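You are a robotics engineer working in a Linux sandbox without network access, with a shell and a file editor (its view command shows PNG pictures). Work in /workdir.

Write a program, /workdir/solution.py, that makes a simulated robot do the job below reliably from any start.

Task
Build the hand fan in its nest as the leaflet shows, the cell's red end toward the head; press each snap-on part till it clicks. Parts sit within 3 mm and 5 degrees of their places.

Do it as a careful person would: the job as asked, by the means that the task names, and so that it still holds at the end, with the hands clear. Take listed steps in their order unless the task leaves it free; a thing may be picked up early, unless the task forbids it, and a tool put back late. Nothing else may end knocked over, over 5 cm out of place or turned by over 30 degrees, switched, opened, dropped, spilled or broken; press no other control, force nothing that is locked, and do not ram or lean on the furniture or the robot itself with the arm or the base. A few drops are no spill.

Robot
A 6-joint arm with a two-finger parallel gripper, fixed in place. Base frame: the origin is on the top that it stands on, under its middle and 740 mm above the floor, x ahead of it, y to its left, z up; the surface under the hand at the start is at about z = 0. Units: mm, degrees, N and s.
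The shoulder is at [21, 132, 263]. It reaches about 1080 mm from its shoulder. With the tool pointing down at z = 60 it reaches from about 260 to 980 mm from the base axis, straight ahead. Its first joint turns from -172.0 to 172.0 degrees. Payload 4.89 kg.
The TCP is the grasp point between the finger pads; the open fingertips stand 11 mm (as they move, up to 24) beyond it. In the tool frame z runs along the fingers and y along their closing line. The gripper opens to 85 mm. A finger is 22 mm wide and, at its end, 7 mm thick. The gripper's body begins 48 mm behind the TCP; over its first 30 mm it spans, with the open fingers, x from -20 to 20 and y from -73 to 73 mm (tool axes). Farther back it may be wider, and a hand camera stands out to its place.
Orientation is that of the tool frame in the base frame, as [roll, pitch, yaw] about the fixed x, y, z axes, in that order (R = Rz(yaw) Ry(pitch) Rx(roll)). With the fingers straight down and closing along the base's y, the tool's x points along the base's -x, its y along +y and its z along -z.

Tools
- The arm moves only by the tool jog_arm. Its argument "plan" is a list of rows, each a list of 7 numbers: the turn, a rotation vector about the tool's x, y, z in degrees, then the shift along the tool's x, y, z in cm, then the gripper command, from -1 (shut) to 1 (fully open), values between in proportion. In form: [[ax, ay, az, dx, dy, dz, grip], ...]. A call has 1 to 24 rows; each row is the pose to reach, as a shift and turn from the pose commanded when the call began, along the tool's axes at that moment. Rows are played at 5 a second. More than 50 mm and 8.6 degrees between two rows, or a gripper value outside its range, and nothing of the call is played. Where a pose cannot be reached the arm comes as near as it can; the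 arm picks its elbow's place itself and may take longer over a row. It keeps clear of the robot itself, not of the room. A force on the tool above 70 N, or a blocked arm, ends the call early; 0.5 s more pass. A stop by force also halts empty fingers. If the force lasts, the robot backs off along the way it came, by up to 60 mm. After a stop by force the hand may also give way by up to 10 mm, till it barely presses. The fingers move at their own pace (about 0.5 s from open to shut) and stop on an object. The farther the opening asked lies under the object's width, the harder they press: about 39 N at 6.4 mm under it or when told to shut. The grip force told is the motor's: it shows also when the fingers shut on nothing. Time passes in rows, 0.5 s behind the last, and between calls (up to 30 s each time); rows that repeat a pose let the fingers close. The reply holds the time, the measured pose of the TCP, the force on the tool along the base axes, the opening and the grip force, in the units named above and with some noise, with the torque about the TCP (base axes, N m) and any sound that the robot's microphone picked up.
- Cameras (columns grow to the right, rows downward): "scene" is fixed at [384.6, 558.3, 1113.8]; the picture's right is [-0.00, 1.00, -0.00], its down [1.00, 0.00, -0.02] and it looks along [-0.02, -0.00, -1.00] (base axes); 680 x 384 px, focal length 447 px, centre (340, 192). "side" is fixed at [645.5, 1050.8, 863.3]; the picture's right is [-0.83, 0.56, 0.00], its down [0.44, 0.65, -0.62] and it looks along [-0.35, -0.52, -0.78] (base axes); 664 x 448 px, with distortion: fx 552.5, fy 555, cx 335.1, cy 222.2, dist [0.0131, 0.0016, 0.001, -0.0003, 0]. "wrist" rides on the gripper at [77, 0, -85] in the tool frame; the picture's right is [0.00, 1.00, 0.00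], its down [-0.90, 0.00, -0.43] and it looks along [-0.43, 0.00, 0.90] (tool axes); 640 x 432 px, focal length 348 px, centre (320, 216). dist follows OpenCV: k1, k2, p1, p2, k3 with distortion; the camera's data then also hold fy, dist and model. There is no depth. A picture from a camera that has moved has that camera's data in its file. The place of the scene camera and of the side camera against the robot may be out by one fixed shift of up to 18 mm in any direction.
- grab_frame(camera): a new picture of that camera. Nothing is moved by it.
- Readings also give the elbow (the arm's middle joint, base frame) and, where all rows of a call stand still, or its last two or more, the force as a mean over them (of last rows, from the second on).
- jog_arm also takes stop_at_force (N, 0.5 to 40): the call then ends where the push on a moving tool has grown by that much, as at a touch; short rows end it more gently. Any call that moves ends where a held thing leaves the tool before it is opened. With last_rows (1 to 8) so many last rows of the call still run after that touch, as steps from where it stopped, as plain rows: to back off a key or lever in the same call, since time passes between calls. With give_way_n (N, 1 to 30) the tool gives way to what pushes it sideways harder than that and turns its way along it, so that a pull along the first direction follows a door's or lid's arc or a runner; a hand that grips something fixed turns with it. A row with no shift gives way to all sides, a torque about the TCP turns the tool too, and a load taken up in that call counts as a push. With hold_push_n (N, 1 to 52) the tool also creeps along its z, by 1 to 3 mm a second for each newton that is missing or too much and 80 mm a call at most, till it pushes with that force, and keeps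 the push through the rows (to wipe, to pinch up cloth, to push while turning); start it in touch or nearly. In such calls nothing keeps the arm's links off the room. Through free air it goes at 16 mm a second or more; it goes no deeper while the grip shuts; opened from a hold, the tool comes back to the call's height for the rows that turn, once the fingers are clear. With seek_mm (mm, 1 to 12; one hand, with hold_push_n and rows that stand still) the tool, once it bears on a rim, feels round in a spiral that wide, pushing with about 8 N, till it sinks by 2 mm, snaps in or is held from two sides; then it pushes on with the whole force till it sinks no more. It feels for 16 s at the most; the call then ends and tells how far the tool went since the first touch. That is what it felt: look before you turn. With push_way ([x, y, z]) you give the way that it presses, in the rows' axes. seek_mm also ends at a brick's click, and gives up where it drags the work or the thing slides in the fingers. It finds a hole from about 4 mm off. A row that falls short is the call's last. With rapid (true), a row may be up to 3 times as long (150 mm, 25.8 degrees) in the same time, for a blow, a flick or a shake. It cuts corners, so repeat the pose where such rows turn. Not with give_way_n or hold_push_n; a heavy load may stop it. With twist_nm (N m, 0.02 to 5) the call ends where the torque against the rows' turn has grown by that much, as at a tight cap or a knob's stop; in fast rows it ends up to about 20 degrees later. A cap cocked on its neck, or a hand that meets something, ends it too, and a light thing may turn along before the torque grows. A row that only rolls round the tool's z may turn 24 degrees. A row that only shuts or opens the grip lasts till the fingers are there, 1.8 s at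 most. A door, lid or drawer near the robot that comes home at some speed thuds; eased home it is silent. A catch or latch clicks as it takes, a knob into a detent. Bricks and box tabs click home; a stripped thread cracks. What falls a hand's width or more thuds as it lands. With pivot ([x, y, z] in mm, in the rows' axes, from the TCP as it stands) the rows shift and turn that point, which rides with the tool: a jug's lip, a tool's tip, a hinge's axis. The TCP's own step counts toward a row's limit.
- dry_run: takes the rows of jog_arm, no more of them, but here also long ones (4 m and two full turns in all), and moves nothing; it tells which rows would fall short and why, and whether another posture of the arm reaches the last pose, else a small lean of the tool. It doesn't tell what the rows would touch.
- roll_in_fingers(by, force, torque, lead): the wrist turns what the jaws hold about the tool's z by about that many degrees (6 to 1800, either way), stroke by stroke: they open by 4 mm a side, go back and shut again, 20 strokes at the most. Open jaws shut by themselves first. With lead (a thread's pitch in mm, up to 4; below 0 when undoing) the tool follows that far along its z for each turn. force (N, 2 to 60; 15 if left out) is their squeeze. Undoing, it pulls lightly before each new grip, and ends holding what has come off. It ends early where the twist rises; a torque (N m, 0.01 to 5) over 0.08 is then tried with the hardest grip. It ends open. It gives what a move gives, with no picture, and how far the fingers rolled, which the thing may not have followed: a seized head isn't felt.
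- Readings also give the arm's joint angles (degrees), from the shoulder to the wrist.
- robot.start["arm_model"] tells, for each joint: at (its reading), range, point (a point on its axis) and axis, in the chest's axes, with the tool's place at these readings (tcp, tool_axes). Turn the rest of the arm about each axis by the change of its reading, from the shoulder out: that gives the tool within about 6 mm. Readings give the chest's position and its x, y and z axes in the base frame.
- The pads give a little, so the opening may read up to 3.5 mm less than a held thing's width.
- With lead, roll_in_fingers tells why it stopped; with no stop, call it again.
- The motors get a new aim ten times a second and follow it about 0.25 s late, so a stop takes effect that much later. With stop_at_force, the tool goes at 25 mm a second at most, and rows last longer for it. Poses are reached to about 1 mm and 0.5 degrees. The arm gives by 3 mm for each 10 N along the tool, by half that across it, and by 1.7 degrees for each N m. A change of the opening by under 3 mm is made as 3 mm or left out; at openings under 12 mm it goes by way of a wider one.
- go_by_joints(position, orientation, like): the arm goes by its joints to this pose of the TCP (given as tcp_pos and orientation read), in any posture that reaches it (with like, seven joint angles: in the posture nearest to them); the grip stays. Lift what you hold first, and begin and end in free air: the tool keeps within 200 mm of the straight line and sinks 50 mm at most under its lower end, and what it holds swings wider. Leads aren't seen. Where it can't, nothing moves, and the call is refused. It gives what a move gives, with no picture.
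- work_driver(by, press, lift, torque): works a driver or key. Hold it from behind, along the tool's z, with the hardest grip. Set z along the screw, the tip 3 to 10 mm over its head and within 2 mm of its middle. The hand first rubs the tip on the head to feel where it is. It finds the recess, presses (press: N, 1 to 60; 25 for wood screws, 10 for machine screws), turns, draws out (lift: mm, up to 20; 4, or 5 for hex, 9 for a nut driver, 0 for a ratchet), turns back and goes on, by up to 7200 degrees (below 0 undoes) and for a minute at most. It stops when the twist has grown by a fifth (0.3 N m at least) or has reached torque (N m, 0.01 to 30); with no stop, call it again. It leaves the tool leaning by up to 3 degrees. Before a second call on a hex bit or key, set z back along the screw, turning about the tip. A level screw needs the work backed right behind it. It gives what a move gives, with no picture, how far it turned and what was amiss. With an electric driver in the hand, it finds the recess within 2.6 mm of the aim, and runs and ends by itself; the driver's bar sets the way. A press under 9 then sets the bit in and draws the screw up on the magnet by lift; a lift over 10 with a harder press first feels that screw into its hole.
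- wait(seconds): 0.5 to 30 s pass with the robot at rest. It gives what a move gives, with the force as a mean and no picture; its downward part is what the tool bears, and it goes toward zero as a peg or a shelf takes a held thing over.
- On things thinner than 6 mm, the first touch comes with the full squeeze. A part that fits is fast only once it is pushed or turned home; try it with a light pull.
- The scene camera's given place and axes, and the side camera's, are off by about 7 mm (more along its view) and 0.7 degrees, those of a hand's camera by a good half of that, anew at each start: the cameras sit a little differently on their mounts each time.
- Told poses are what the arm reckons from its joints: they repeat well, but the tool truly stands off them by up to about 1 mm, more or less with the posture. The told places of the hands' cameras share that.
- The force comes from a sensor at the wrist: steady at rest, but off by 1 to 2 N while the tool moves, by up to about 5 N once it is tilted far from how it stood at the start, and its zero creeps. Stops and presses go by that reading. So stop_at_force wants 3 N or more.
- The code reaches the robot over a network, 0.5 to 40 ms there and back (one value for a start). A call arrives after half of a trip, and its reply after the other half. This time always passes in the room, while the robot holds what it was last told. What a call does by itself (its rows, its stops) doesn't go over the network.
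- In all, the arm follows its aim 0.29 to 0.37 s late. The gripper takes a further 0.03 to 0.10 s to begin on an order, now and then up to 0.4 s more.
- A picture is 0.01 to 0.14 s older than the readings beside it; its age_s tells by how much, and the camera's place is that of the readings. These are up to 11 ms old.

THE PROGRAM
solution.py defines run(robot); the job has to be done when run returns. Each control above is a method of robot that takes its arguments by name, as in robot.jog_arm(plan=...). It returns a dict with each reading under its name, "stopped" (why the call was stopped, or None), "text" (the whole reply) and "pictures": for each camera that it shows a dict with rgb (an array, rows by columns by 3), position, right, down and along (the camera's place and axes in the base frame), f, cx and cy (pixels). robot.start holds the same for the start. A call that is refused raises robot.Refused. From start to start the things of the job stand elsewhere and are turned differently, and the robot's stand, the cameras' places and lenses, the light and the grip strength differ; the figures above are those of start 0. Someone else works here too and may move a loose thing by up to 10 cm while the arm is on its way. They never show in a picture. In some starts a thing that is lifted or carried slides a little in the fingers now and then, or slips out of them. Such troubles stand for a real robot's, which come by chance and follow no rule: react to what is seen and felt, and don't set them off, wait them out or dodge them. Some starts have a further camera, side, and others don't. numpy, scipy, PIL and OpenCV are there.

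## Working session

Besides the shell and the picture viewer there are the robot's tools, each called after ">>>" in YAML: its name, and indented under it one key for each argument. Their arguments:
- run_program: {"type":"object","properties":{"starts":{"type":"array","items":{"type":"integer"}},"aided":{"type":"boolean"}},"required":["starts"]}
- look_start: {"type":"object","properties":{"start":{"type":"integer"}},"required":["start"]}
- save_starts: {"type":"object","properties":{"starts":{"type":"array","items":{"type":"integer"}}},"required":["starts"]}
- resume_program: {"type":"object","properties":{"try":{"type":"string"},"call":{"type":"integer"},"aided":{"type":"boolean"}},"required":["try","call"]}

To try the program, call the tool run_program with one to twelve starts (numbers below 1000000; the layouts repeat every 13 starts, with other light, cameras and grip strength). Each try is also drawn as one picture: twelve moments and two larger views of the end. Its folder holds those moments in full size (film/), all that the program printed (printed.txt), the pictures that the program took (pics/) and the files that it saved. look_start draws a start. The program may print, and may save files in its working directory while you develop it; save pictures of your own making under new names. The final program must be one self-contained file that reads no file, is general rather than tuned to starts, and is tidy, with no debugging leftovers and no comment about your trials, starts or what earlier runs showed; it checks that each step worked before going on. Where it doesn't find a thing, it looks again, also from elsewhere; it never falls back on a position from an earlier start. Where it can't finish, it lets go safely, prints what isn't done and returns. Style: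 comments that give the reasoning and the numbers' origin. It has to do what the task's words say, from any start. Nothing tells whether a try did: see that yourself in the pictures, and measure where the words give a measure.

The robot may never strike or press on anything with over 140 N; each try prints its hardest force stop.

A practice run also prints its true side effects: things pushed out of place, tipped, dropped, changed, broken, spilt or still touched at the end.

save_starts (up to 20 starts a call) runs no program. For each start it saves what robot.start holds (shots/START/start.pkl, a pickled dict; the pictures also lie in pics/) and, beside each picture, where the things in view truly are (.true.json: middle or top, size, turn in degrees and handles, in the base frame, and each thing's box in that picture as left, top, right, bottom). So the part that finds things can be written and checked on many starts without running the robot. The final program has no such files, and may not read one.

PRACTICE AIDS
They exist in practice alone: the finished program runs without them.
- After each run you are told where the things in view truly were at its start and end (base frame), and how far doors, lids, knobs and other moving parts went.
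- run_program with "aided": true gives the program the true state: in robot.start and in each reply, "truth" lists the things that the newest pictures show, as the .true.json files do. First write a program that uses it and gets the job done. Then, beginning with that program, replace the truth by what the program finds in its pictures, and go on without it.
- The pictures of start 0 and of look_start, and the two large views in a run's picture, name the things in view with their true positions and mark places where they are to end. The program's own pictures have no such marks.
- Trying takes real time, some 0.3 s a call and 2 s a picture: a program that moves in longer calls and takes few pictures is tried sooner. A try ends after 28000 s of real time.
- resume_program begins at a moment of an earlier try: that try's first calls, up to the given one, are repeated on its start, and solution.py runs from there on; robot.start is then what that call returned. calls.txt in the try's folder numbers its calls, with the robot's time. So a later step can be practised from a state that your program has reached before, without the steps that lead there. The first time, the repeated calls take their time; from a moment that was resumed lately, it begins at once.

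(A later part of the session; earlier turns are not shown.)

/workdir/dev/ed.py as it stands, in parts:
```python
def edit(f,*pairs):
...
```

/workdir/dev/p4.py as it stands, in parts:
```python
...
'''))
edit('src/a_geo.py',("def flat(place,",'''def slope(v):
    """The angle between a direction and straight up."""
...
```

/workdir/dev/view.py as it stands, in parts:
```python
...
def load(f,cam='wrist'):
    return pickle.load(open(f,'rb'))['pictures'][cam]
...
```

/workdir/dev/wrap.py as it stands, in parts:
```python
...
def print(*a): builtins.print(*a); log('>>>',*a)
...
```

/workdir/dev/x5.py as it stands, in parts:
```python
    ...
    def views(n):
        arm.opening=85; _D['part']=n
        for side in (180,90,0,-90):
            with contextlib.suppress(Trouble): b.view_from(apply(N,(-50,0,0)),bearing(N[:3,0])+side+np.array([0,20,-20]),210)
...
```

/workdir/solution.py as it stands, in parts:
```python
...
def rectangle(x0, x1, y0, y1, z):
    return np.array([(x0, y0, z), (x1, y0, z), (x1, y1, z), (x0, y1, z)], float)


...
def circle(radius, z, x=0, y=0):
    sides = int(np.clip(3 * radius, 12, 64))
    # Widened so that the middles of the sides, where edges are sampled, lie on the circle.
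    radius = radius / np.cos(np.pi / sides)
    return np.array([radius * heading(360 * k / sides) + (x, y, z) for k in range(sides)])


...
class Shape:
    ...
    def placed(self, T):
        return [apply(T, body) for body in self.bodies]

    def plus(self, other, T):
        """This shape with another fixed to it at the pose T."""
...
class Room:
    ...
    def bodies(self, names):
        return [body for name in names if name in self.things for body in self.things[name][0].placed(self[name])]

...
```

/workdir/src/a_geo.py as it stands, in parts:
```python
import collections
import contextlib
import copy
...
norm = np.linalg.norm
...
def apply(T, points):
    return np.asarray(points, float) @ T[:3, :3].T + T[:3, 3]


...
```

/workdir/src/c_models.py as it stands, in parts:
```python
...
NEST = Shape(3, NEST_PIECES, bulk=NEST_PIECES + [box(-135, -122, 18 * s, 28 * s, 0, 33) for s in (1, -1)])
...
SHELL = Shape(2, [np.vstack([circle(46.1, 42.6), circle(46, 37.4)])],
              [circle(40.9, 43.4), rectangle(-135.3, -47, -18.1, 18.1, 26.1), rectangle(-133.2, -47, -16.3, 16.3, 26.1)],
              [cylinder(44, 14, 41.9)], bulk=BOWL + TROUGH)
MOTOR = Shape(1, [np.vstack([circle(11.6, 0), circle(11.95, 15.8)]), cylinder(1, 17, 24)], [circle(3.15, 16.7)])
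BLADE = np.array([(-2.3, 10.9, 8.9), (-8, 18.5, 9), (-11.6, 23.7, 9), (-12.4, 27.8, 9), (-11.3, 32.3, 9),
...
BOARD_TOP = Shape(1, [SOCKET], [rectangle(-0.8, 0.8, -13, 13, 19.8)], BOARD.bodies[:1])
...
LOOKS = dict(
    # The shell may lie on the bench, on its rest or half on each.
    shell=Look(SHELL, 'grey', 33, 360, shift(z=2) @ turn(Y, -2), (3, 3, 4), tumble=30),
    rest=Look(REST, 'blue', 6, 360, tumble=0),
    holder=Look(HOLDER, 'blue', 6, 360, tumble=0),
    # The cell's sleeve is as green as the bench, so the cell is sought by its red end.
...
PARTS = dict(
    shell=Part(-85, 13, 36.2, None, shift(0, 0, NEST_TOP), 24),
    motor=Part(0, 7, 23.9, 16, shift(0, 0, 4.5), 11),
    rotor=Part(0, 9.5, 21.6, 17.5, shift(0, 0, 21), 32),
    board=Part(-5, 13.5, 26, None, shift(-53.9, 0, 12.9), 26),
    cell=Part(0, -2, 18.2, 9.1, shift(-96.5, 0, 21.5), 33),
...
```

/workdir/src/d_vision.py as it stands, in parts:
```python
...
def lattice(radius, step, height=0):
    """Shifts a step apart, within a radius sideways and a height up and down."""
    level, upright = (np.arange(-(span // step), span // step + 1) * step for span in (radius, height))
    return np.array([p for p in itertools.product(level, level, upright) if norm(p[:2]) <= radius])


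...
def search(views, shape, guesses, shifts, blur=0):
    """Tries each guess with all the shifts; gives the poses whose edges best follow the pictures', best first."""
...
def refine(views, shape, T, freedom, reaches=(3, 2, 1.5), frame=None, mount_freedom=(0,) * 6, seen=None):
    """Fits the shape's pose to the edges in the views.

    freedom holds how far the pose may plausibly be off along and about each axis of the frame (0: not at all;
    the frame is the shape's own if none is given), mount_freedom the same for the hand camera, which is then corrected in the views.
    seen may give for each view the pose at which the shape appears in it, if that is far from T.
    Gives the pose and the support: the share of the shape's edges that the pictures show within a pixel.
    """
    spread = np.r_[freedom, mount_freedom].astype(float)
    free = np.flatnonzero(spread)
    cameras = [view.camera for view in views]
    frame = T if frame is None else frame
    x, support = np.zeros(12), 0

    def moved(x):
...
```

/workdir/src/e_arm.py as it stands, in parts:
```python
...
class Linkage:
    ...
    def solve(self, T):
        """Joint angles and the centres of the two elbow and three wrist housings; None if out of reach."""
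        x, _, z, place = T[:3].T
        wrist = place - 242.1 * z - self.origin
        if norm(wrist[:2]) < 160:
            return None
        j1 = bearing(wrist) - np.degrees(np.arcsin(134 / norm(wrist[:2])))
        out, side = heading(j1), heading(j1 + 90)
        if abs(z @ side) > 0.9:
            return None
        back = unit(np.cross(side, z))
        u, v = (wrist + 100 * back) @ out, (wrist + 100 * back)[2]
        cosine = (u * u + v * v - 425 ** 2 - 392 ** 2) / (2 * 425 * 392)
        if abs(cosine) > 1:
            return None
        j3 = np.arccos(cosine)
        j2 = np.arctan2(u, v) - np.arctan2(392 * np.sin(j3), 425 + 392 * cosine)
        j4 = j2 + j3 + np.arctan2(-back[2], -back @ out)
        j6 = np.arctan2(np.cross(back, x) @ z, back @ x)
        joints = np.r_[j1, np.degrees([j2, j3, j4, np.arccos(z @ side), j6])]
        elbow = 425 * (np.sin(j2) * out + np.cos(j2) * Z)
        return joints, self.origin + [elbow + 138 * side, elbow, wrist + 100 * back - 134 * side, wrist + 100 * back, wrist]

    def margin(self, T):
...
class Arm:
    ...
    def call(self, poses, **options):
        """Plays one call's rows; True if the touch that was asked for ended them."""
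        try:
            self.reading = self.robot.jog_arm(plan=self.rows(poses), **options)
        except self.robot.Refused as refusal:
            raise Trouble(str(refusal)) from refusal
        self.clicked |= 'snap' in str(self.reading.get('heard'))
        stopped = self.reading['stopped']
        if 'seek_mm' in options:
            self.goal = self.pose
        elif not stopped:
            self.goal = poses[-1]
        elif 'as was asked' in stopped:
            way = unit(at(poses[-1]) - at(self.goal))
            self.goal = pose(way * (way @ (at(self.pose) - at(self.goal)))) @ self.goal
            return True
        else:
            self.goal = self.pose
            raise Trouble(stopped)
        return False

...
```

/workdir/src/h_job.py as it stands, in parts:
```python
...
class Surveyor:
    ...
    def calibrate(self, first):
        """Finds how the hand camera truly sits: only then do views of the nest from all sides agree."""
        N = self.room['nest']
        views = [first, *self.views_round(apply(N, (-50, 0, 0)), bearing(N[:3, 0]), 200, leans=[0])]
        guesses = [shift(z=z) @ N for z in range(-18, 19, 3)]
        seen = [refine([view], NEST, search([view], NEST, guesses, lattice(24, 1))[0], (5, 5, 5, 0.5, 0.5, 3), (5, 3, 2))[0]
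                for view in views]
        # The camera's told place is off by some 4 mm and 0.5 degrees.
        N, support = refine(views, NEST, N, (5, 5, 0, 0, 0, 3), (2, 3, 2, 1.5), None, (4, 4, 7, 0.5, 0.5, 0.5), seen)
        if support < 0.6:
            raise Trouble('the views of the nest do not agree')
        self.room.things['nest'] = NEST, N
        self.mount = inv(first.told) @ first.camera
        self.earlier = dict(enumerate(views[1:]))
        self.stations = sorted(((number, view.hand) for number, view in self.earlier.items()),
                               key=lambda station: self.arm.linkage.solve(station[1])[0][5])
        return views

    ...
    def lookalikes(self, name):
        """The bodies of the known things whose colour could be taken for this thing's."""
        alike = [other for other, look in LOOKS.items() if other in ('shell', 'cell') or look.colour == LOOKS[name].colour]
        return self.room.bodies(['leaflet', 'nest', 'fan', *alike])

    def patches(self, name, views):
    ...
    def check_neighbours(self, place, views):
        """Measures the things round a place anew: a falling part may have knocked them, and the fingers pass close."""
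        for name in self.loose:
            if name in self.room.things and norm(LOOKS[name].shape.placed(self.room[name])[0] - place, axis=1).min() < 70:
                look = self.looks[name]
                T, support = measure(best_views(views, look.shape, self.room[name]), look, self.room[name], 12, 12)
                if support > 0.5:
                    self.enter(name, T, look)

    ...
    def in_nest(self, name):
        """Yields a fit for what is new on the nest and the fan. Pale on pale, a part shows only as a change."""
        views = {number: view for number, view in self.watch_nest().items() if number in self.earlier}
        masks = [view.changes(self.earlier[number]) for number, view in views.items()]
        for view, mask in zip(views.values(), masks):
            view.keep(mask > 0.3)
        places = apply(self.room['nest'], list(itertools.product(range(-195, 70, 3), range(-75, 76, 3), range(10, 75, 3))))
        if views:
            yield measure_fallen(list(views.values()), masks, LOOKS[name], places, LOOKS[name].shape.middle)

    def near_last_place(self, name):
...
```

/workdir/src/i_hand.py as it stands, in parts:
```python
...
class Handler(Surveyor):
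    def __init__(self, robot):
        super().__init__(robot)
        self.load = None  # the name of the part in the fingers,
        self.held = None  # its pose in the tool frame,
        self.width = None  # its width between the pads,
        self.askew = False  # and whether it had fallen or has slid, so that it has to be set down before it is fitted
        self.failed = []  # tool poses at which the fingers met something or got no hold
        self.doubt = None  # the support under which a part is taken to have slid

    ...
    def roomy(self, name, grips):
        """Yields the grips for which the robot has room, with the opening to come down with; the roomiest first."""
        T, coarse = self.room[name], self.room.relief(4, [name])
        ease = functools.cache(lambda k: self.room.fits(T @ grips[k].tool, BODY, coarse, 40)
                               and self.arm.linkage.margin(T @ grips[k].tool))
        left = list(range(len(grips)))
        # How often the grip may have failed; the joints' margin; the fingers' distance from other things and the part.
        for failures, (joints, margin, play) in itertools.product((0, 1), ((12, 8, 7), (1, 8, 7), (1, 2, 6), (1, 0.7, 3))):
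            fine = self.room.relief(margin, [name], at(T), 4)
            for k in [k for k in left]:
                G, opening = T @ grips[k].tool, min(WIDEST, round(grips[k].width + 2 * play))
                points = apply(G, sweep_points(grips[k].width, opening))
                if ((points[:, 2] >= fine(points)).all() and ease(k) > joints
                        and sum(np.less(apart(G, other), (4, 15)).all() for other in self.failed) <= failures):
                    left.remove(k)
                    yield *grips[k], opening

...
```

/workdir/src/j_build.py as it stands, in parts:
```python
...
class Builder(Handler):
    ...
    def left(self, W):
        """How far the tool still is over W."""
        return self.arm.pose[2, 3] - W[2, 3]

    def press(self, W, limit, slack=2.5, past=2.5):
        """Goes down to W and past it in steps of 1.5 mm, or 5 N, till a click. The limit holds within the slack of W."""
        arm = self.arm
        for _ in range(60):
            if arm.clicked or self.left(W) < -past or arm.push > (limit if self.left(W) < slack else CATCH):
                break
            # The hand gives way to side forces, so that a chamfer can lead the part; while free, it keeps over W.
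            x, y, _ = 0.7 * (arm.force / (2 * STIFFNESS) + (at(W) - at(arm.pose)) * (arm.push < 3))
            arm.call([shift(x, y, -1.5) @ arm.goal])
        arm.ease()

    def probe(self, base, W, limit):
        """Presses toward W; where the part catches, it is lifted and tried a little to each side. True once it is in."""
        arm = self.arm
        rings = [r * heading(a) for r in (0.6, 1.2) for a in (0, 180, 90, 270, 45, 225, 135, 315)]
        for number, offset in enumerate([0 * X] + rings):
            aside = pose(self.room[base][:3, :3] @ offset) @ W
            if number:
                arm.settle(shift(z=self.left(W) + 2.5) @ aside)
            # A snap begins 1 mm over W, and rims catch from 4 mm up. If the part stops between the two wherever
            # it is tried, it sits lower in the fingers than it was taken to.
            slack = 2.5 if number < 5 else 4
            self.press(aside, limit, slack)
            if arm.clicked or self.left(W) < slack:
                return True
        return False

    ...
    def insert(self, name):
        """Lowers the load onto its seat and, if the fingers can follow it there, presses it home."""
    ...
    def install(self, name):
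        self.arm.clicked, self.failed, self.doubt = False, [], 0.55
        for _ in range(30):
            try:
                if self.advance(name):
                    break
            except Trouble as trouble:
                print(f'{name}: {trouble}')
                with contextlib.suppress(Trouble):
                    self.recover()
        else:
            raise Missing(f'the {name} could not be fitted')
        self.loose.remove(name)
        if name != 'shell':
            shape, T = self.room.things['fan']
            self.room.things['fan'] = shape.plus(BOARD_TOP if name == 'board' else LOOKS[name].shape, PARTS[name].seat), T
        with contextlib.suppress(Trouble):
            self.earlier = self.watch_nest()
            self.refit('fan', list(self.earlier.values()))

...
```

View /workdir/runs/042_start31/film.png

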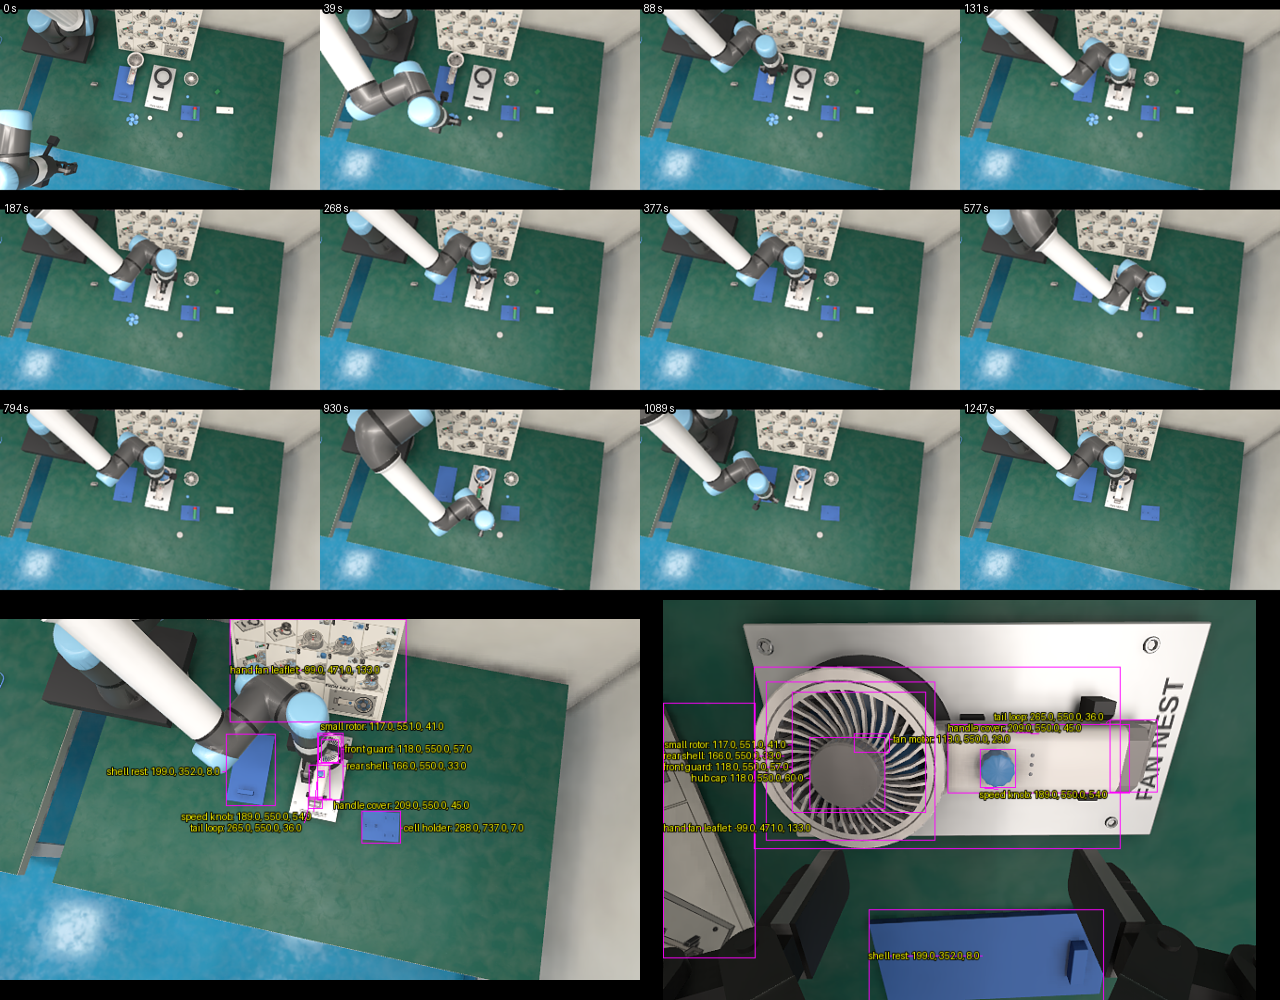

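```bash
cd /workdir; ls dev/*.png | head -50; ls runs | head -20; ls runs/001* runs/002* 2>/dev/null | head -60
```

```text
dev/f_034.png
dev/f_035.png
dev/m1.png
dev/m2.png
dev/m3.png
dev/t.png
002_start2
003_start2
004_start2
005_start12
005_start6
006_start12
006_start4
007_start12
008_start12
009_start12
010_start12
011_start12
012_start12
013_start12
014_start12
015_start12
016_start12
017_start12
018_start12
019_start12
runs/002_start2:
L_0.pkl
L_1.pkl
L_2.pkl
L_3.pkl
L_4.pkl
L_5.pkl
L_6.pkl
L_7.pkl
L_8.pkl
L_all.pkl
calls.txt
film.png
printed.txt
solution.py
```

```bash
cd /workdir; awk 'length>120{print FILENAME":"FNR": "length}' src/*.py; python3 -m pyflakes --version 2>/dev/null; python3 --version; cat dev/ed.py
```

```text
src/c_models.py:33: 121
src/d_vision.py:214: 133
src/e_arm.py:53: 124
src/h_job.py:103: 124
src/h_job.py:140: 123
src/h_job.py:180: 122
src/h_job.py:206: 123
src/i_hand.py:101: 123
src/j_build.py:56: 121
src/j_build.py:67: 121
src/j_build.py:228: 122
Python 3.13.15
def edit(f,*pairs):
    f='/workdir/'+f; s=open(f).read()
    for a,b in pairs:
        if isinstance(a,tuple):
            i=s.index(a[0]); j=s.index(a[1],i) if a[1] else len(s); s=s[:i]+b+s[j:]
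        else:
            assert a in s,(f,a[:60]); s=s.replace(a,b)
    open(f,'w').write(s)
```

```bash
cd /workdir; ls runs/003_start2 runs/004_start2; python3 - <<'E'
import pickle,glob,cv2,numpy as np
for f in sorted(glob.glob('runs/00[34]_start2/*.pkl'))[:30]:
    r=pickle.load(open(f,'rb'))
    try:
        p=r['pictures']['wrist'] if 'pictures' in r else r
        print(f,p['rgb'].shape,np.round(p['position']))
    except Exception as e: print(f,type(r),e)
E
```

```text
runs/003_start2:
L_0.pkl
L_1.pkl
L_2.pkl
L_3.pkl
L_4.pkl
L_5.pkl
L_6.pkl
L_7.pkl
L_8.pkl
L_all.pkl
calls.txt
film.png
printed.txt
solution.py

runs/004_start2:
L_0.pkl
L_1.pkl
L_2.pkl
L_3.pkl
L_4.pkl
L_5.pkl
L_6.pkl
P_board0.pkl
P_board1.pkl
P_cap0.pkl
P_cap1.pkl
P_cell0.pkl
P_cell1.pkl
P_cover0.pkl
P_cover1.pkl
P_guard0.pkl
P_knob0.pkl
P_knob1.pkl
P_nest0.pkl
P_nest1.pkl
P_shell0.pkl
P_shell1.pkl
calls.txt
film.png
printed.txt
solution.py
runs/003_start2/L_0.pkl (432, 640, 3) [102. 352. 293.]
runs/003_start2/L_1.pkl (432, 640, 3) [114. 461. 293.]
runs/003_start2/L_2.pkl (432, 640, 3) [126. 570. 293.]
runs/003_start2/L_3.pkl (432, 640, 3) [148. 347. 228.]
runs/003_start2/L_4.pkl (432, 640, 3) [160. 456. 227.]
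runs/003_start2/L_5.pkl (432, 640, 3) [172. 566. 228.]
runs/003_start2/L_6.pkl (432, 640, 3) [188. 343. 170.]
runs/003_start2/L_7.pkl (432, 640, 3) [200. 452. 170.]
runs/003_start2/L_8.pkl (432, 640, 3) [211. 562. 171.]
runs/003_start2/L_all.pkl (432, 640, 3) [247. 420. 351.]
runs/004_start2/L_0.pkl (432, 640, 3) [ 36. 443. 306.]
runs/004_start2/L_1.pkl (432, 640, 3) [ 51. 582. 306.]
runs/004_start2/L_2.pkl (432, 640, 3) [100. 557. 232.]
runs/004_start2/L_3.pkl (432, 640, 3) [ 88. 438. 232.]
runs/004_start2/L_4.pkl (432, 640, 3) [ 77. 338. 232.]
runs/004_start2/L_5.pkl (432, 640, 3) [148. 552. 163.]
runs/004_start2/L_6.pkl (432, 640, 3) [136. 433. 162.]
runs/004_start2/P_board0.pkl (432, 640, 3) [349. 659. 139.]
runs/004_start2/P_board1.pkl (432, 640, 3) [284. 723. 139.]
runs/004_start2/P_cap0.pkl (432, 640, 3) [186. 738. 140.]
runs/004_start2/P_cap1.pkl (432, 640, 3) [122. 802. 141.]
runs/004_start2/P_cell0.pkl (432, 640, 3) [280. 618. 150.]
runs/004_start2/P_cell1.pkl (432, 640, 3) [216. 684. 150.]
runs/004_start2/P_cover0.pkl (432, 640, 3) [176. 603. 146.]
runs/004_start2/P_cover1.pkl (432, 640, 3) [112. 668. 146.]
runs/004_start2/P_guard0.pkl (432, 640, 3) [ 40. 708. 143.]
runs/004_start2/P_knob0.pkl (432, 640, 3) [ 93. 553. 140.]
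runs/004_start2/P_knob1.pkl (432, 640, 3) [ 29. 617. 141.]
runs/004_start2/P_nest0.pkl (432, 640, 3) [200. 420. 199.]
runs/004_start2/P_nest1.pkl (432, 640, 3) [110. 510. 199.]
```

```bash
cd /workdir; python3 - <<'E'
import pickle,glob,cv2,numpy as np
ims=[]
for f in ['runs/003_start2/L_all.pkl','runs/004_start2/L_0.pkl','runs/004_start2/L_1.pkl','runs/004_start2/L_2.pkl','runs/004_start2/L_3.pkl','runs/004_start2/L_4.pkl']:
    r=pickle.load(open(f,'rb')); p=r['pictures']['wrist'] if 'pictures' in r else r
    ims.append(cv2.resize(p['rgb'],None,fx=1.4,fy=1.4,interpolation=cv2.INTER_CUBIC))
cv2.imwrite('dev/m1.png',np.vstack([np.hstack(ims[k:k+2]) for k in (0,2,4)])[:,:,::-1])
E
```

```text
(no output)
```

View /workdir/dev/m1.png

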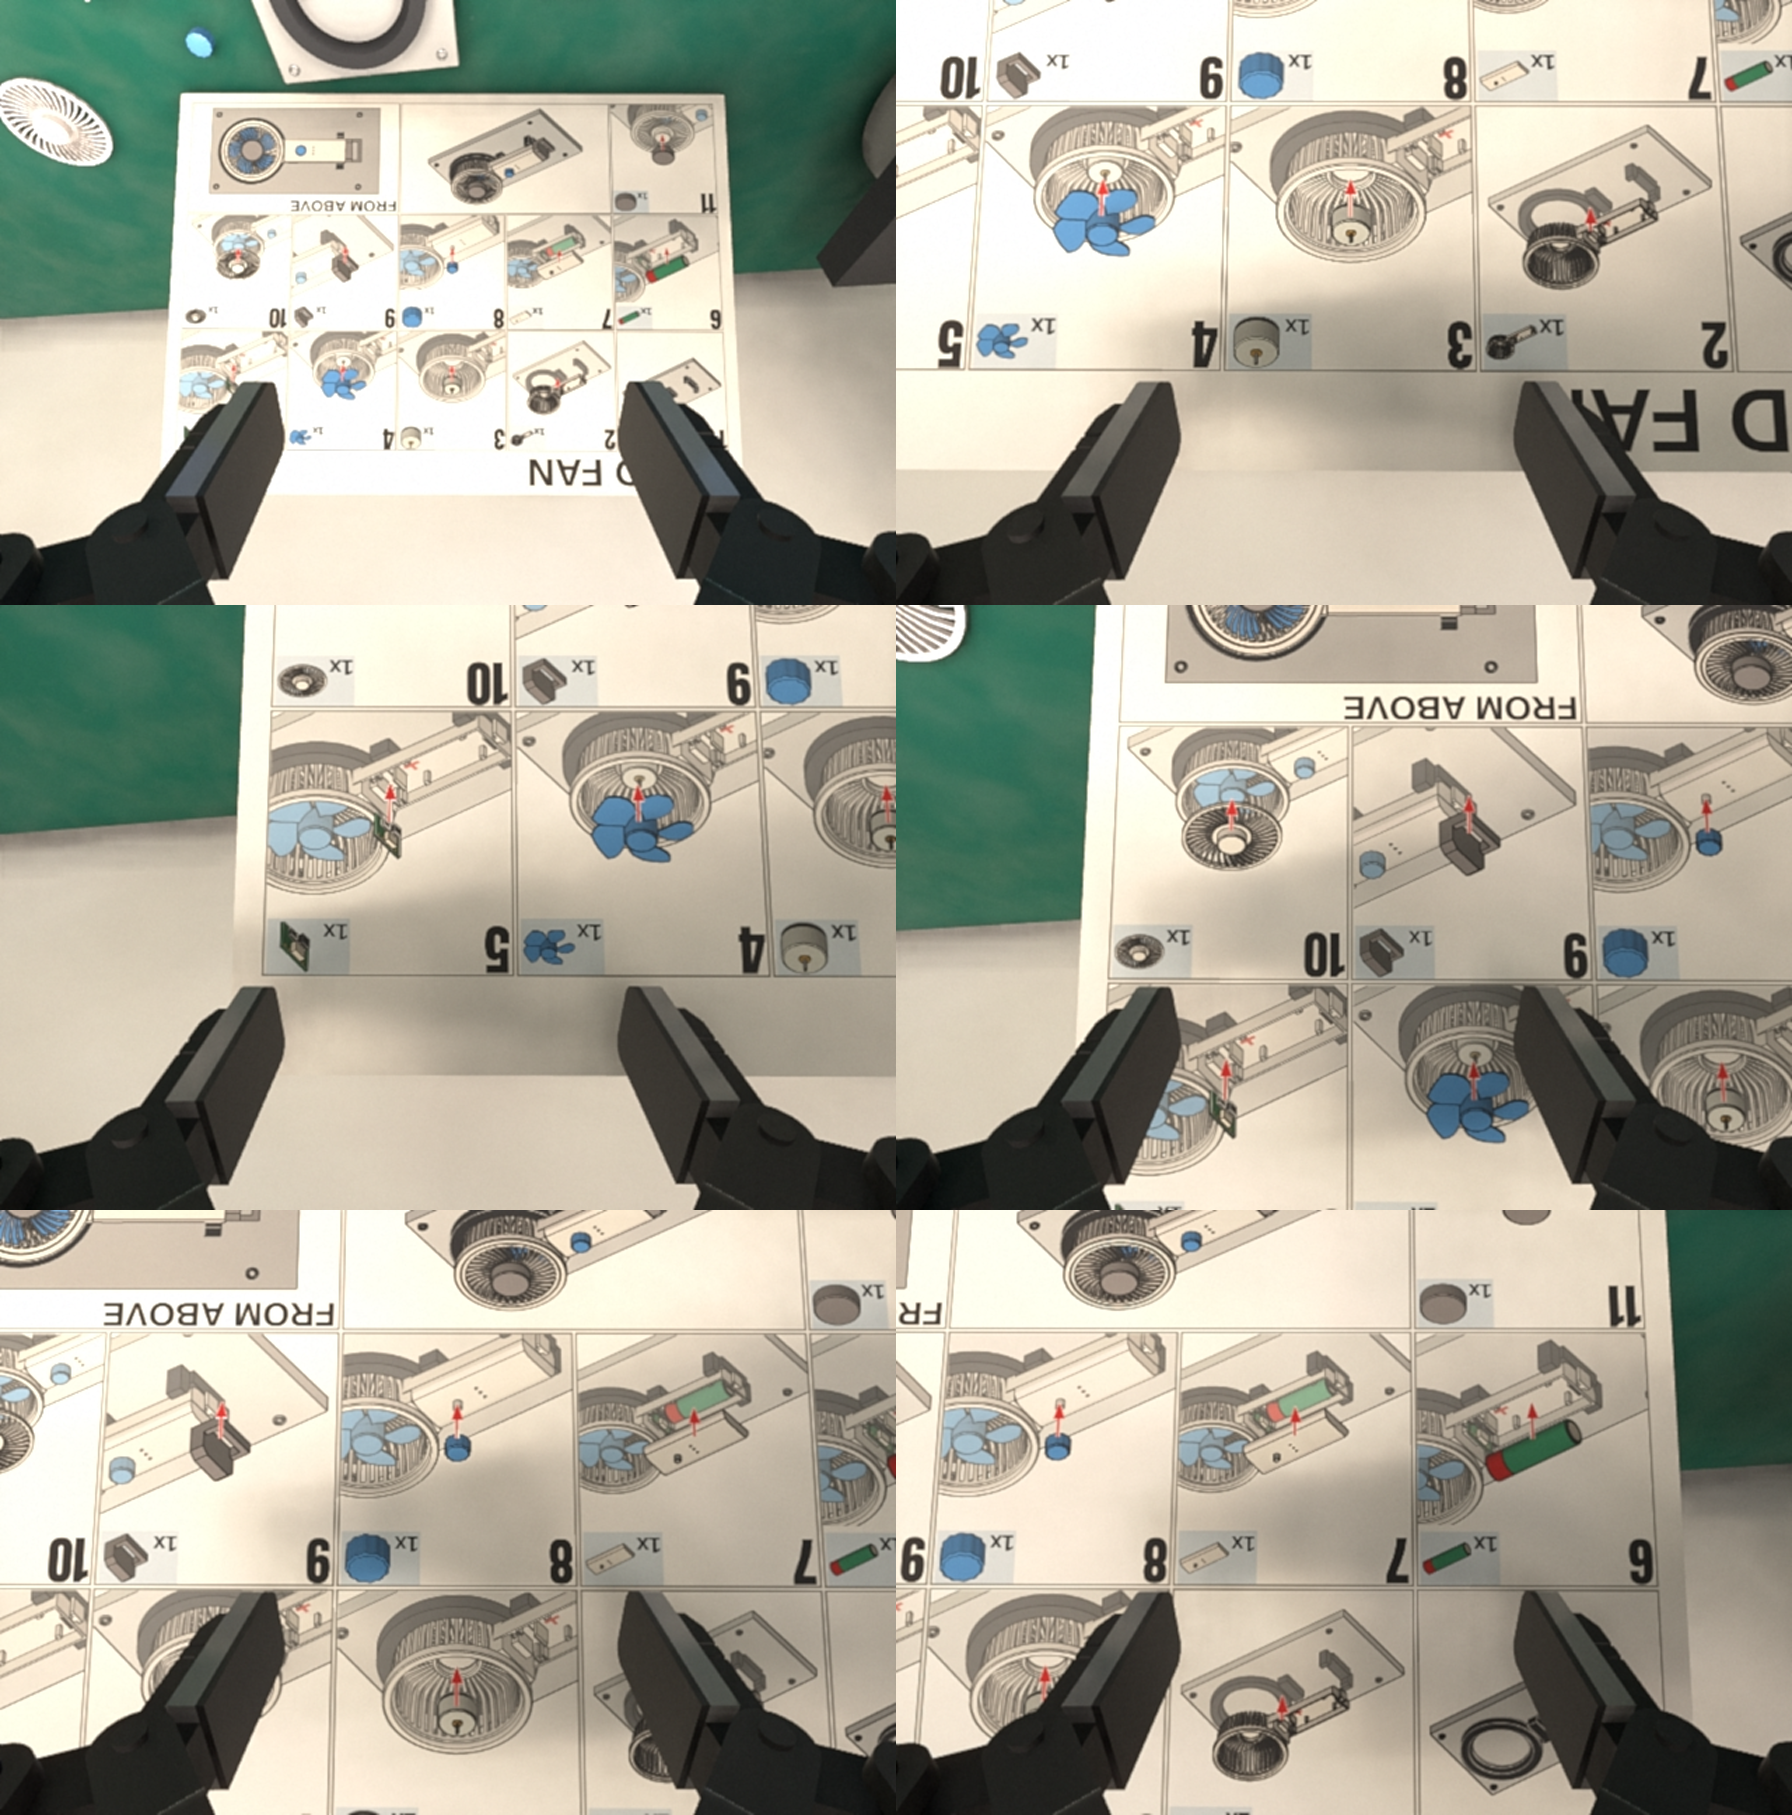

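```bash
cd /workdir; cp -r src old/src7; python3 - <<'E'
import sys; sys.path.insert(0,'dev')
from ed import edit
edit('src/a_geo.py',('import collections\n','''"""Builds the hand fan in its nest, in the leaflet's order.

The hand camera is first calibrated against the nest, and all things are found by fitting models of their edges to
its pictures. Each part is measured again from close by, picked up, measured in the fingers in one picture with the
shell, and pressed home till the microphone hears it click. The shell and the board, which only rest in their places,
are checked in pictures. A part that is moved, slides in the fingers or falls is looked for, set right and taken again.
"""
import collections
'''))
edit('src/c_models.py',('''              [circle(40.9, 43.4), rectangle(-135.3, -47, -18.1, 18.1, 26.1), rectangle(-133.2, -47, -16.3, 16.3, 26.1)],
''','''              [circle(40.9, 43.4), rectangle(-135.3, -47, -18.1, 18.1, 26.1),
               rectangle(-133.2, -47, -16.3, 16.3, 26.1)],
'''))
edit('src/d_vision.py',('''    freedom holds how far the pose may plausibly be off along and about each axis of the frame (0: not at all;
    the frame is the shape's own if none is given), mount_freedom the same for the hand camera, which is then corrected in the views.
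    seen may give for each view the pose at which the shape appears in it, if that is far from T.
''','''    freedom holds how far the pose may plausibly be off along and about each axis of the frame (0: not at all; the
    frame is the shape's own if none is given), mount_freedom the same for the hand camera, which is then corrected
    in the views. seen may give for each view the pose at which the shape appears in it, if that is far from T.
'''))
edit('src/e_arm.py',('''        return joints, self.origin + [elbow + 138 * side, elbow, wrist + 100 * back - 134 * side, wrist + 100 * back, wrist]
''','''        upper = wrist + 100 * back
        return joints, self.origin + [elbow + 138 * side, elbow, upper - 134 * side, upper, wrist]
'''),('''        u, v = (wrist + 100 * back) @ out, (wrist + 100 * back)[2]
''','''        upper = wrist + 100 * back
        u, v = upper @ out, upper[2]
'''),('''        upper = wrist + 100 * back
        return joints''','''        return joints'''),
('''        if 'seek_mm' in options:
            self.goal = self.pose
        elif not stopped:''','''        if not stopped:'''))
edit('src/h_job.py',('''        seen = [refine([view], NEST, search([view], NEST, guesses, lattice(24, 1))[0], (5, 5, 5, 0.5, 0.5, 3), (5, 3, 2))[0]
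                for view in views]
''','''        rough = [search([view], NEST, guesses, lattice(24, 1))[0] for view in views]
        seen = [refine([view], NEST, T, (5, 5, 5, 0.5, 0.5, 3), (5, 3, 2))[0] for view, T in zip(views, rough)]
'''),('''        alike = [other for other, look in LOOKS.items() if other in ('shell', 'cell') or look.colour == LOOKS[name].colour]
        return self.room.bodies(['leaflet', 'nest', 'fan', *alike])
''','''        alike = {other for other, look in LOOKS.items() if look.colour == LOOKS[name].colour}
        return self.room.bodies({'leaflet', 'nest', 'fan', 'shell', 'cell'} | alike)
'''),('''            if name in self.room.things and norm(LOOKS[name].shape.placed(self.room[name])[0] - place, axis=1).min() < 70:
                look = self.looks[name]
''','''            look = self.looks[name]
            if name in self.room.things and norm(self.room.bodies([name])[0] - place, axis=1).min() < 70:
'''),('''        places = apply(self.room['nest'], list(itertools.product(range(-195, 70, 3), range(-75, 76, 3), range(10, 75, 3))))
        if views:
''','''        if views:
            places = apply(self.room['nest'], np.mgrid[-195:70:3, -75:76:3, 10:75:3].reshape(3, -1).T)
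'''))
edit('src/i_hand.py',('''        for failures, (joints, margin, play) in itertools.product((0, 1), ((12, 8, 7), (1, 8, 7), (1, 2, 6), (1, 0.7, 3))):
''','''        demands = (12, 8, 7), (1, 8, 7), (1, 2, 6), (1, 0.7, 3)
        for failures, (joints, margin, play) in itertools.product((0, 1), demands):
'''),('''        # How often the grip may have failed; the joints' margin; the fingers' distance from other things and the part.
''','''        # The joints' margin, and the fingers' distance from other things and from the part. Failed grips come last.
'''),('for k in [k for k in left]:','for k in left.copy():'),
('''        self.askew = False  # and whether it had fallen or has slid, so that it has to be set down before it is fitted
''','''        self.askew = False  # and whether that pose is unfit or unsure, so that it has to be set down and found anew
'''))
edit('src/j_build.py',('''        """Goes down to W and past it in steps of 1.5 mm, or 5 N, till a click. The limit holds within the slack of W."""
''','''        """Goes down to and past W in steps of 1.5 mm, or 5 N, till a click. The limit holds within the slack of W."""
'''),('''        """Presses toward W; where the part catches, it is lifted and tried a little to each side. True once it is in."""
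''','''        """Presses toward W; a part that catches is lifted and tried a little to each side. True once it is in."""
'''),('''            shape, T = self.room.things['fan']
            self.room.things['fan'] = shape.plus(BOARD_TOP if name == 'board' else LOOKS[name].shape, PARTS[name].seat), T
''','''            fan, T = self.room.things['fan']
            shape = BOARD_TOP if name == 'board' else LOOKS[name].shape
            self.room.things['fan'] = fan.plus(shape, PARTS[name].seat), T
'''))
E
awk 'length>120{print FILENAME":"FNR": "length}' src/*.py; sed -n 28,56p src/e_arm.py; ./mk.sh; python3 -c "import solution"; grep -n -i -E "start [0-9]|trial|earlier run|debug|truth|TODO" solution.py; cat shots/12/*wrist*.true.json 2>/dev/null | head -c 1500; ls shots/12 shots/12/pics
```

```text
        self.origin = np.add(model['point'][0], start['chest position'])
        self.limits = np.delete(model['range'], 2, axis=0)  # the third of the seven joints is a dummy
        self.limits[2] = 20, 160  # a straighter elbow moves the hand poorly; a sharper one meets the robot's body

    def solve(self, T):
        """Joint angles and the centres of the two elbow and three wrist housings; None if out of reach."""
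        x, _, z, place = T[:3].T
        wrist = place - 242.1 * z - self.origin
        if norm(wrist[:2]) < 160:
            return None
        j1 = bearing(wrist) - np.degrees(np.arcsin(134 / norm(wrist[:2])))
        out, side = heading(j1), heading(j1 + 90)
        if abs(z @ side) > 0.9:
            return None
        back = unit(np.cross(side, z))
        upper = wrist + 100 * back
        u, v = upper @ out, upper[2]
        cosine = (u * u + v * v - 425 ** 2 - 392 ** 2) / (2 * 425 * 392)
        if abs(cosine) > 1:
            return None
        j3 = np.arccos(cosine)
        j2 = np.arctan2(u, v) - np.arctan2(392 * np.sin(j3), 425 + 392 * cosine)
        j4 = j2 + j3 + np.arctan2(-back[2], -back @ out)
        j6 = np.arctan2(np.cross(back, x) @ z, back @ x)
        joints = np.r_[j1, np.degrees([j2, j3, j4, np.arccos(z @ side), j6])]
        elbow = 425 * (np.sin(j2) * out + np.cos(j2) * Z)
        return joints, self.origin + [elbow + 138 * side, elbow, upper - 134 * side, upper, wrist]

    def margin(self, T):
1809 solution.py
shots/12:
pics
start.pkl

shots/12/pics:
000_scene.json
000_scene.png
000_scene.true.json
000_side.json
000_side.png
000_side.true.json
000_wrist.json
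000_wrist.png
000_wrist.true.json
```

>>> run_program:
  starts: [101,102,103,104,105,106,107,108,109,110,111,112]

```text
start 101: the simulator could not run this start; take another

start 102: the program ran to its end; ended at 867 s after 580 calls; force stops 0; side effects: none; picture: runs/043_start102/film.png
truly, at the start (base frame, mm): rear shell middle [586.0, -128.0, 22.0], turned -10.0 degrees; circuit board middle [84.0, -228.0, 3.0], turned -89.0 degrees; fan motor middle [797.0, -166.0, 12.0], turned 121.0 degrees; small rotor middle [797.0, -242.0, 8.0], turned 7.0 degrees; battery cell middle [325.0, -191.0, 15.0], turned 172.0 degrees; handle cover middle [245.0, -220.0, 10.0], turned 1.0 degrees; speed knob middle [412.0, -390.0, 5.0], turned 144.0 degrees; tail loop middle [752.0, -110.0, 12.0], turned 149.0 degrees; front guard middle [301.0, -361.0, 7.0], turned -124.0 degrees; hub cap middle [173.0, -328.0, 5.0], turned 143.0 degrees; cell holder middle [347.0, -194.0, 7.0], turned 172.0 degrees
truly, at the end (base frame, mm): rear shell middle [499.0, -332.0, 33.0], turned -180.0 degrees; circuit board middle [499.0, -323.0, 35.0], turned -180.0 degrees; fan motor middle [499.0, -379.0, 29.0], turned -148.0 degrees; small rotor middle [498.0, -379.0, 41.0], turned 94.0 degrees; battery cell middle [498.0, -282.0, 33.0], turned -179.0 degrees; handle cover middle [499.0, -289.0, 45.0], turned -180.0 degrees; speed knob middle [499.0, -309.0, 54.0], turned -125.0 degrees; tail loop middle [498.0, -232.0, 36.0], turned -180.0 degrees; front guard middle [499.0, -379.0, 57.0], turned -34.0 degrees; hub cap middle [499.0, -379.0, 60.0], turned -126.0 degrees; cell holder middle [348.0, -194.0, 7.0], turned 172.0 degrees; shell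 rest middle [669.0, -300.0, 8.0], turned -180.0 degrees; hand fan leaflet middle [565.0, -561.0, 133.0], turned -175.0 degrees
The fan is built.

start 103: the program ran to its end; ended at 1620 s after 876 calls; force stops 0; side effects: none; picture: runs/043_start103/film.png
truly, at the start (base frame, mm): rear shell middle [378.0, -368.0, 18.0], turned -74.0 degrees; circuit board middle [753.0, -229.0, 3.0], turned 160.0 degrees; fan motor middle [405.0, 45.0, 12.0], turned 123.0 degrees; small rotor middle [254.0, 110.0, 8.0], turned 128.0 degrees; battery cell middle [657.0, -353.0, 15.0], turned -32.0 degrees; handle cover middle [573.0, -470.0, 10.0], turned -18.0 degrees; speed knob middle [878.0, -424.0, 5.0], turned -33.0 degrees; tail loop middle [207.0, -65.0, 12.0], turned -151.0 degrees; front guard middle [787.0, -517.0, 6.0], turned -164.0 degrees; hub cap middle [497.0, -528.0, 5.0], turned -147.0 degrees
truly, at the end (base frame, mm): rear shell middle [588.0, -189.0, 33.0], turned -45.0 degrees; circuit board middle [582.0, -195.0, 35.0], turned -45.0 degrees; fan motor middle [622.0, -156.0, 29.0], turned -98.0 degrees; small rotor middle [622.0, -155.0, 41.0], turned 13.0 degrees; battery cell middle [553.0, -224.0, 33.0], turned -45.0 degrees; handle cover middle [558.0, -220.0, 45.0], turned -45.0 degrees; speed knob middle [572.0, -205.0, 54.0], turned -107.0 degrees; tail loop middle [518.0, -259.0, 35.0], turned -45.0 degrees; front guard middle [622.0, -156.0, 57.0], turned 61.0 degrees; hub cap middle [622.0, -156.0, 60.0], turned 77.0 degrees; cell holder middle [638.0, -341.0, 7.0], turned -32.0 degrees; shell rest middle [446.0, -91.0, 8.0], turned -45.0 degrees; hand fan leaflet middle [796.0, -23.0, 133.0], turned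 -47.0 degrees
motor: stopped in row 12: the held thing left the tool; the commanded pose is now the measured one
board: the board lies the other way round
cover: the cover has slid in the fingers
knob: stopped in row 5: the held thing left the tool; the commanded pose is now the measured one
tail: stopped in row 10: the held thing left the tool; the commanded pose is now the measured one
tail: the fingers did not get hold of the tail
The fan is built.

start 104: the simulator could not run this start; take another

start 105: the simulator could not run this start; take another

start 106: the simulator could not run this start; take another

start 107: the program ran to its end; ended at 2406 s after 1096 calls; force stops 0; side effects: none; picture: runs/043_start107/film.png
truly, at the start (base frame, mm): rear shell middle [249.0, -405.0, 26.0], turned -40.0 degrees; circuit board middle [172.0, -837.0, 3.0], turned -90.0 degrees; fan motor middle [323.0, -218.0, 12.0], turned 59.0 degrees; small rotor middle [274.0, -110.0, 8.0], turned 131.0 degrees; battery cell middle [171.0, -677.0, 15.0], turned -104.0 degrees; handle cover middle [332.0, -647.0, 10.0], turned 74.0 degrees; speed knob middle [434.0, -714.0, 5.0], turned -39.0 degrees; tail loop middle [190.0, -144.0, 12.0], turned -155.0 degrees; front guard middle [372.0, -800.0, 6.0], turned 98.0 degrees; hub cap middle [273.0, -831.0, 5.0], turned -145.0 degrees; shell rest middle [301.0, -330.0, 8.0], turned -90.0 degrees; cell holder middle [177.0, -655.0, 7.0], turned -104.0 degrees
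truly, at the end (base frame, mm): rear shell middle [332.0, -500.0, 33.0], turned -90.0 degrees; circuit board middle [195.0, -626.0, 15.0], turned -66.0 degrees; fan motor middle [380.0, -500.0, 29.0], turned -121.0 degrees; small rotor middle [381.0, -499.0, 41.0], turned -32.0 degrees; battery cell middle [174.0, -675.0, 15.0], turned -107.0 degrees; handle cover middle [332.0, -648.0, 10.0], turned 76.0 degrees; speed knob middle [434.0, -714.0, 5.0], turned -39.0 degrees; tail loop middle [190.0, -144.0, 12.0], turned -155.0 degrees; front guard middle [372.0, -800.0, 6.0], turned 98.0 degrees; hub cap middle [273.0, -831.0, 5.0], turned -145.0 degrees; shell rest middle [301.0, -330.0, 8.0], turned -90.0 degrees; hand fan leaflet middle [560.0, -440.0, 133.0], turned -84.0 degrees; cell holder middle [181.0, -653.0, 7.0], turned -108.0 degrees
board: stopped in row 20: the held thing left the tool; the commanded pose is now the measured one
board: the fingers did not get hold of the board
board: the fingers did not get hold of the board
board: the fingers did not get hold of the board
board: stopped in row 1: the held thing left the tool; the commanded pose is now the measured one
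board: the board is no longer where it was seen
board: stopped in row 24: the held thing left the tool; the commanded pose is now the measured one
board: stopped in row 1: the held thing left the tool; the commanded pose is now the measured one
board: the fingers did not get hold of the board
board: the fingers did not get hold of the board
board: stopped in row 6: the held thing left the tool; the commanded pose is now the measured one
board: stopped in row 7: the held thing left the tool; the commanded pose is now the measured one
board: the fingers did not get hold of the board
board: stopped in row 1: the held thing left the tool; the commanded pose is now the measured one
board: the board is no longer where it was seen
Stopped: the board is nowhere to be seen. Not fitted: board, cell, cover, knob, tail, guard, cap.

start 108: the program ran to its end; ended at 1443 s after 851 calls; force stops 0; side effects: none; picture: runs/043_start108/film.png
truly, at the start (base frame, mm): rear shell middle [179.0, 393.0, 24.0], turned 85.0 degrees; circuit board middle [231.0, 768.0, 3.0], turned 88.0 degrees; fan motor middle [422.0, 623.0, 12.0], turned -30.0 degrees; small rotor middle [168.0, 267.0, 8.0], turned 84.0 degrees; battery cell middle [345.0, 734.0, 15.0], turned 97.0 degrees; handle cover middle [132.0, 698.0, 10.0], turned 98.0 degrees; speed knob middle [398.0, 843.0, 5.0], turned -32.0 degrees; tail loop middle [400.0, 307.0, 12.0], turned -49.0 degrees; front guard middle [148.0, 858.0, 7.0], turned 176.0 degrees; hub cap middle [480.0, 600.0, 5.0], turned 44.0 degrees; shell rest middle [246.0, 396.0, 8.0], turned 96.0 degrees; cell holder middle [348.0, 712.0, 7.0], turned 97.0 degrees
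truly, at the end (base frame, mm): rear shell middle [217.0, 550.0, 33.0], turned 90.0 degrees; circuit board middle [226.0, 550.0, 35.0], turned 90.0 degrees; fan motor middle [170.0, 550.0, 29.0], turned -8.0 degrees; small rotor middle [169.0, 550.0, 41.0], turned 77.0 degrees; battery cell middle [267.0, 550.0, 33.0], turned 90.0 degrees; handle cover middle [261.0, 550.0, 45.0], turned 90.0 degrees; speed knob middle [241.0, 550.0, 54.0], turned -32.0 degrees; tail loop middle [317.0, 550.0, 36.0], turned 90.0 degrees; front guard middle [170.0, 550.0, 57.0], turned 176.0 degrees; hub cap middle [170.0, 550.0, 60.0], turned 172.0 degrees; shell rest middle [246.0, 396.0, 8.0], turned 96.0 degrees; cell holder middle [348.0, 712.0, 7.0], turned 97.0 degrees; hand fan leaflet middle [-53.0, 547.0, 133.0], turned 89.0 degrees
shell: the shell does not go in
motor: the motor has slid in the fingers
motor: the motor is no longer where it was seen
board: stopped in row 10: the held thing left the tool; the commanded pose is now the measured one
cap: stopped in row 15: the held thing left the tool; the commanded pose is now the measured one
The fan is built.

start 109: the simulator could not run this start; take another

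start 110: the program ran to its end; ended at 976 s after 620 calls; force stops 0; side effects: none; picture: runs/043_start110/film.png
truly, at the start (base frame, mm): rear shell middle [379.0, 543.0, 22.0], turned -60.0 degrees; circuit board middle [418.0, 398.0, 3.0], turned 79.0 degrees; fan motor middle [113.0, 437.0, 12.0], turned -13.0 degrees; small rotor middle [437.0, 321.0, 8.0], turned 3.0 degrees; battery cell middle [389.0, 730.0, 15.0], turned 55.0 degrees; handle cover middle [154.0, 691.0, 10.0], turned 67.0 degrees; speed knob middle [235.0, 682.0, 5.0], turned -47.0 degrees; tail loop middle [315.0, 144.0, 12.0], turned -17.0 degrees; front guard middle [211.0, 826.0, 6.0], turned -21.0 degrees; hub cap middle [514.0, 880.0, 5.0], turned -56.0 degrees; hand fan leaflet middle [-32.0, 546.0, 133.0], turned 88.0 degrees; shell rest middle [249.0, 380.0, 8.0], turned 90.0 degrees; cell holder middle [376.0, 711.0, 7.0], turned 55.0 degrees
truly, at the end (base frame, mm): rear shell middle [217.0, 550.0, 33.0], turned 90.0 degrees; circuit board middle [226.0, 550.0, 35.0], turned 90.0 degrees; fan motor middle [170.0, 550.0, 29.0], turned -12.0 degrees; small rotor middle [170.0, 551.0, 41.0], turned 4.0 degrees; battery cell middle [267.0, 550.0, 33.0], turned 90.0 degrees; handle cover middle [261.0, 550.0, 45.0], turned 89.0 degrees; speed knob middle [241.0, 550.0, 54.0], turned -47.0 degrees; tail loop middle [317.0, 550.0, 35.0], turned 90.0 degrees; front guard middle [170.0, 550.0, 57.0], turned -21.0 degrees; hub cap middle [170.0, 550.0, 60.0], turned -56.0 degrees; shell rest middle [249.0, 380.0, 8.0], turned 90.0 degrees; hand fan leaflet middle [-32.0, 546.0, 133.0], turned 88.0 degrees; cell holder middle [377.0, 711.0, 7.0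], turned 55.0 degrees
board: the board is no longer where it was seen
The fan is built.

start 111: the program ran to its end; ended at 989 s after 649 calls; force stops 0; side effects: none; picture: runs/043_start111/film.png
truly, at the start (base frame, mm): rear shell middle [333.0, 343.0, 20.0], turned -95.0 degrees; circuit board middle [67.0, 780.0, 3.0], turned -6.0 degrees; fan motor middle [292.0, 452.0, 12.0], turned -39.0 degrees; small rotor middle [220.0, 119.0, 8.0], turned -60.0 degrees; battery cell middle [223.0, 790.0, 15.0], turned 93.0 degrees; handle cover middle [351.0, 826.0, 10.0], turned -95.0 degrees; speed knob middle [405.0, 773.0, 5.0], turned 122.0 degrees; tail loop middle [128.0, 267.0, 12.0], turned -25.0 degrees; front guard middle [67.0, 689.0, 7.0], turned 68.0 degrees; hub cap middle [279.0, 596.0, 5.0], turned -54.0 degrees; shell rest middle [149.0, 380.0, 8.0], turned 90.0 degrees; cell holder middle [224.0, 767.0, 7.0], turned 93.0 degrees
truly, at the end (base frame, mm): rear shell middle [117.0, 550.0, 33.0], turned 90.0 degrees; circuit board middle [126.0, 550.0, 35.0], turned 90.0 degrees; fan motor middle [70.0, 550.0, 29.0], turned -39.0 degrees; small rotor middle [71.0, 550.0, 41.0], turned -98.0 degrees; battery cell middle [167.0, 550.0, 33.0], turned 90.0 degrees; handle cover middle [161.0, 550.0, 45.0], turned 90.0 degrees; speed knob middle [141.0, 550.0, 54.0], turned 121.0 degrees; tail loop middle [217.0, 550.0, 36.0], turned 89.0 degrees; front guard middle [70.0, 550.0, 57.0], turned 67.0 degrees; hub cap middle [70.0, 550.0, 60.0], turned -54.0 degrees; shell rest middle [149.0, 380.0, 8.0], turned 90.0 degrees; hand fan leaflet middle [-134.0, 481.0, 133.0], turned 87.0 degrees; cell holder middle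 [224.0, 767.0, 7.0], turned 93.0 degrees
The fan is built.

start 112: the program ran to its end; ended at 1031 s after 646 calls; force stops 0; side effects: none; picture: runs/043_start112/film.png
truly, at the start (base frame, mm): rear shell middle [171.0, -619.0, 23.0], turned 163.0 degrees; circuit board middle [425.0, -523.0, 3.0], turned 165.0 degrees; fan motor middle [291.0, -893.0, 12.0], turned -67.0 degrees; small rotor middle [451.0, -609.0, 8.0], turned -73.0 degrees; battery cell middle [343.0, -248.0, 15.0], turned 60.0 degrees; handle cover middle [487.0, -227.0, 10.0], turned -165.0 degrees; speed knob middle [225.0, -319.0, 5.0], turned -8.0 degrees; tail loop middle [235.0, -809.0, 12.0], turned 121.0 degrees; front guard middle [394.0, -83.0, 6.0], turned 171.0 degrees; hub cap middle [167.0, -314.0, 5.0], turned 129.0 degrees; cell holder middle [332.0, -267.0, 7.0], turned 60.0 degrees
truly, at the end (base frame, mm): rear shell middle [217.0, -450.0, 33.0], turned 90.0 degrees; circuit board middle [226.0, -449.0, 35.0], turned 90.0 degrees; fan motor middle [169.0, -450.0, 29.0], turned -67.0 degrees; small rotor middle [170.0, -450.0, 41.0], turned -140.0 degrees; battery cell middle [266.0, -449.0, 34.0], turned 90.0 degrees; handle cover middle [260.0, -449.0, 45.0], turned 90.0 degrees; speed knob middle [240.0, -450.0, 54.0], turned -8.0 degrees; tail loop middle [316.0, -449.0, 35.0], turned 90.0 degrees; front guard middle [169.0, -450.0, 57.0], turned 171.0 degrees; hub cap middle [169.0, -450.0, 60.0], turned 128.0 degrees; shell rest middle [248.0, -620.0, 8.0], turned 90.0 degrees; cell holder middle [332.0, -267.0, 7.0], turned 60.0 degrees; hand fan leaflet middle [9.0, -591.0, 133.0], turned 89.0 degrees
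rotor: the rotor has slid in the fingers
tail: the tail is no longer where it was seen
The fan is built.
```

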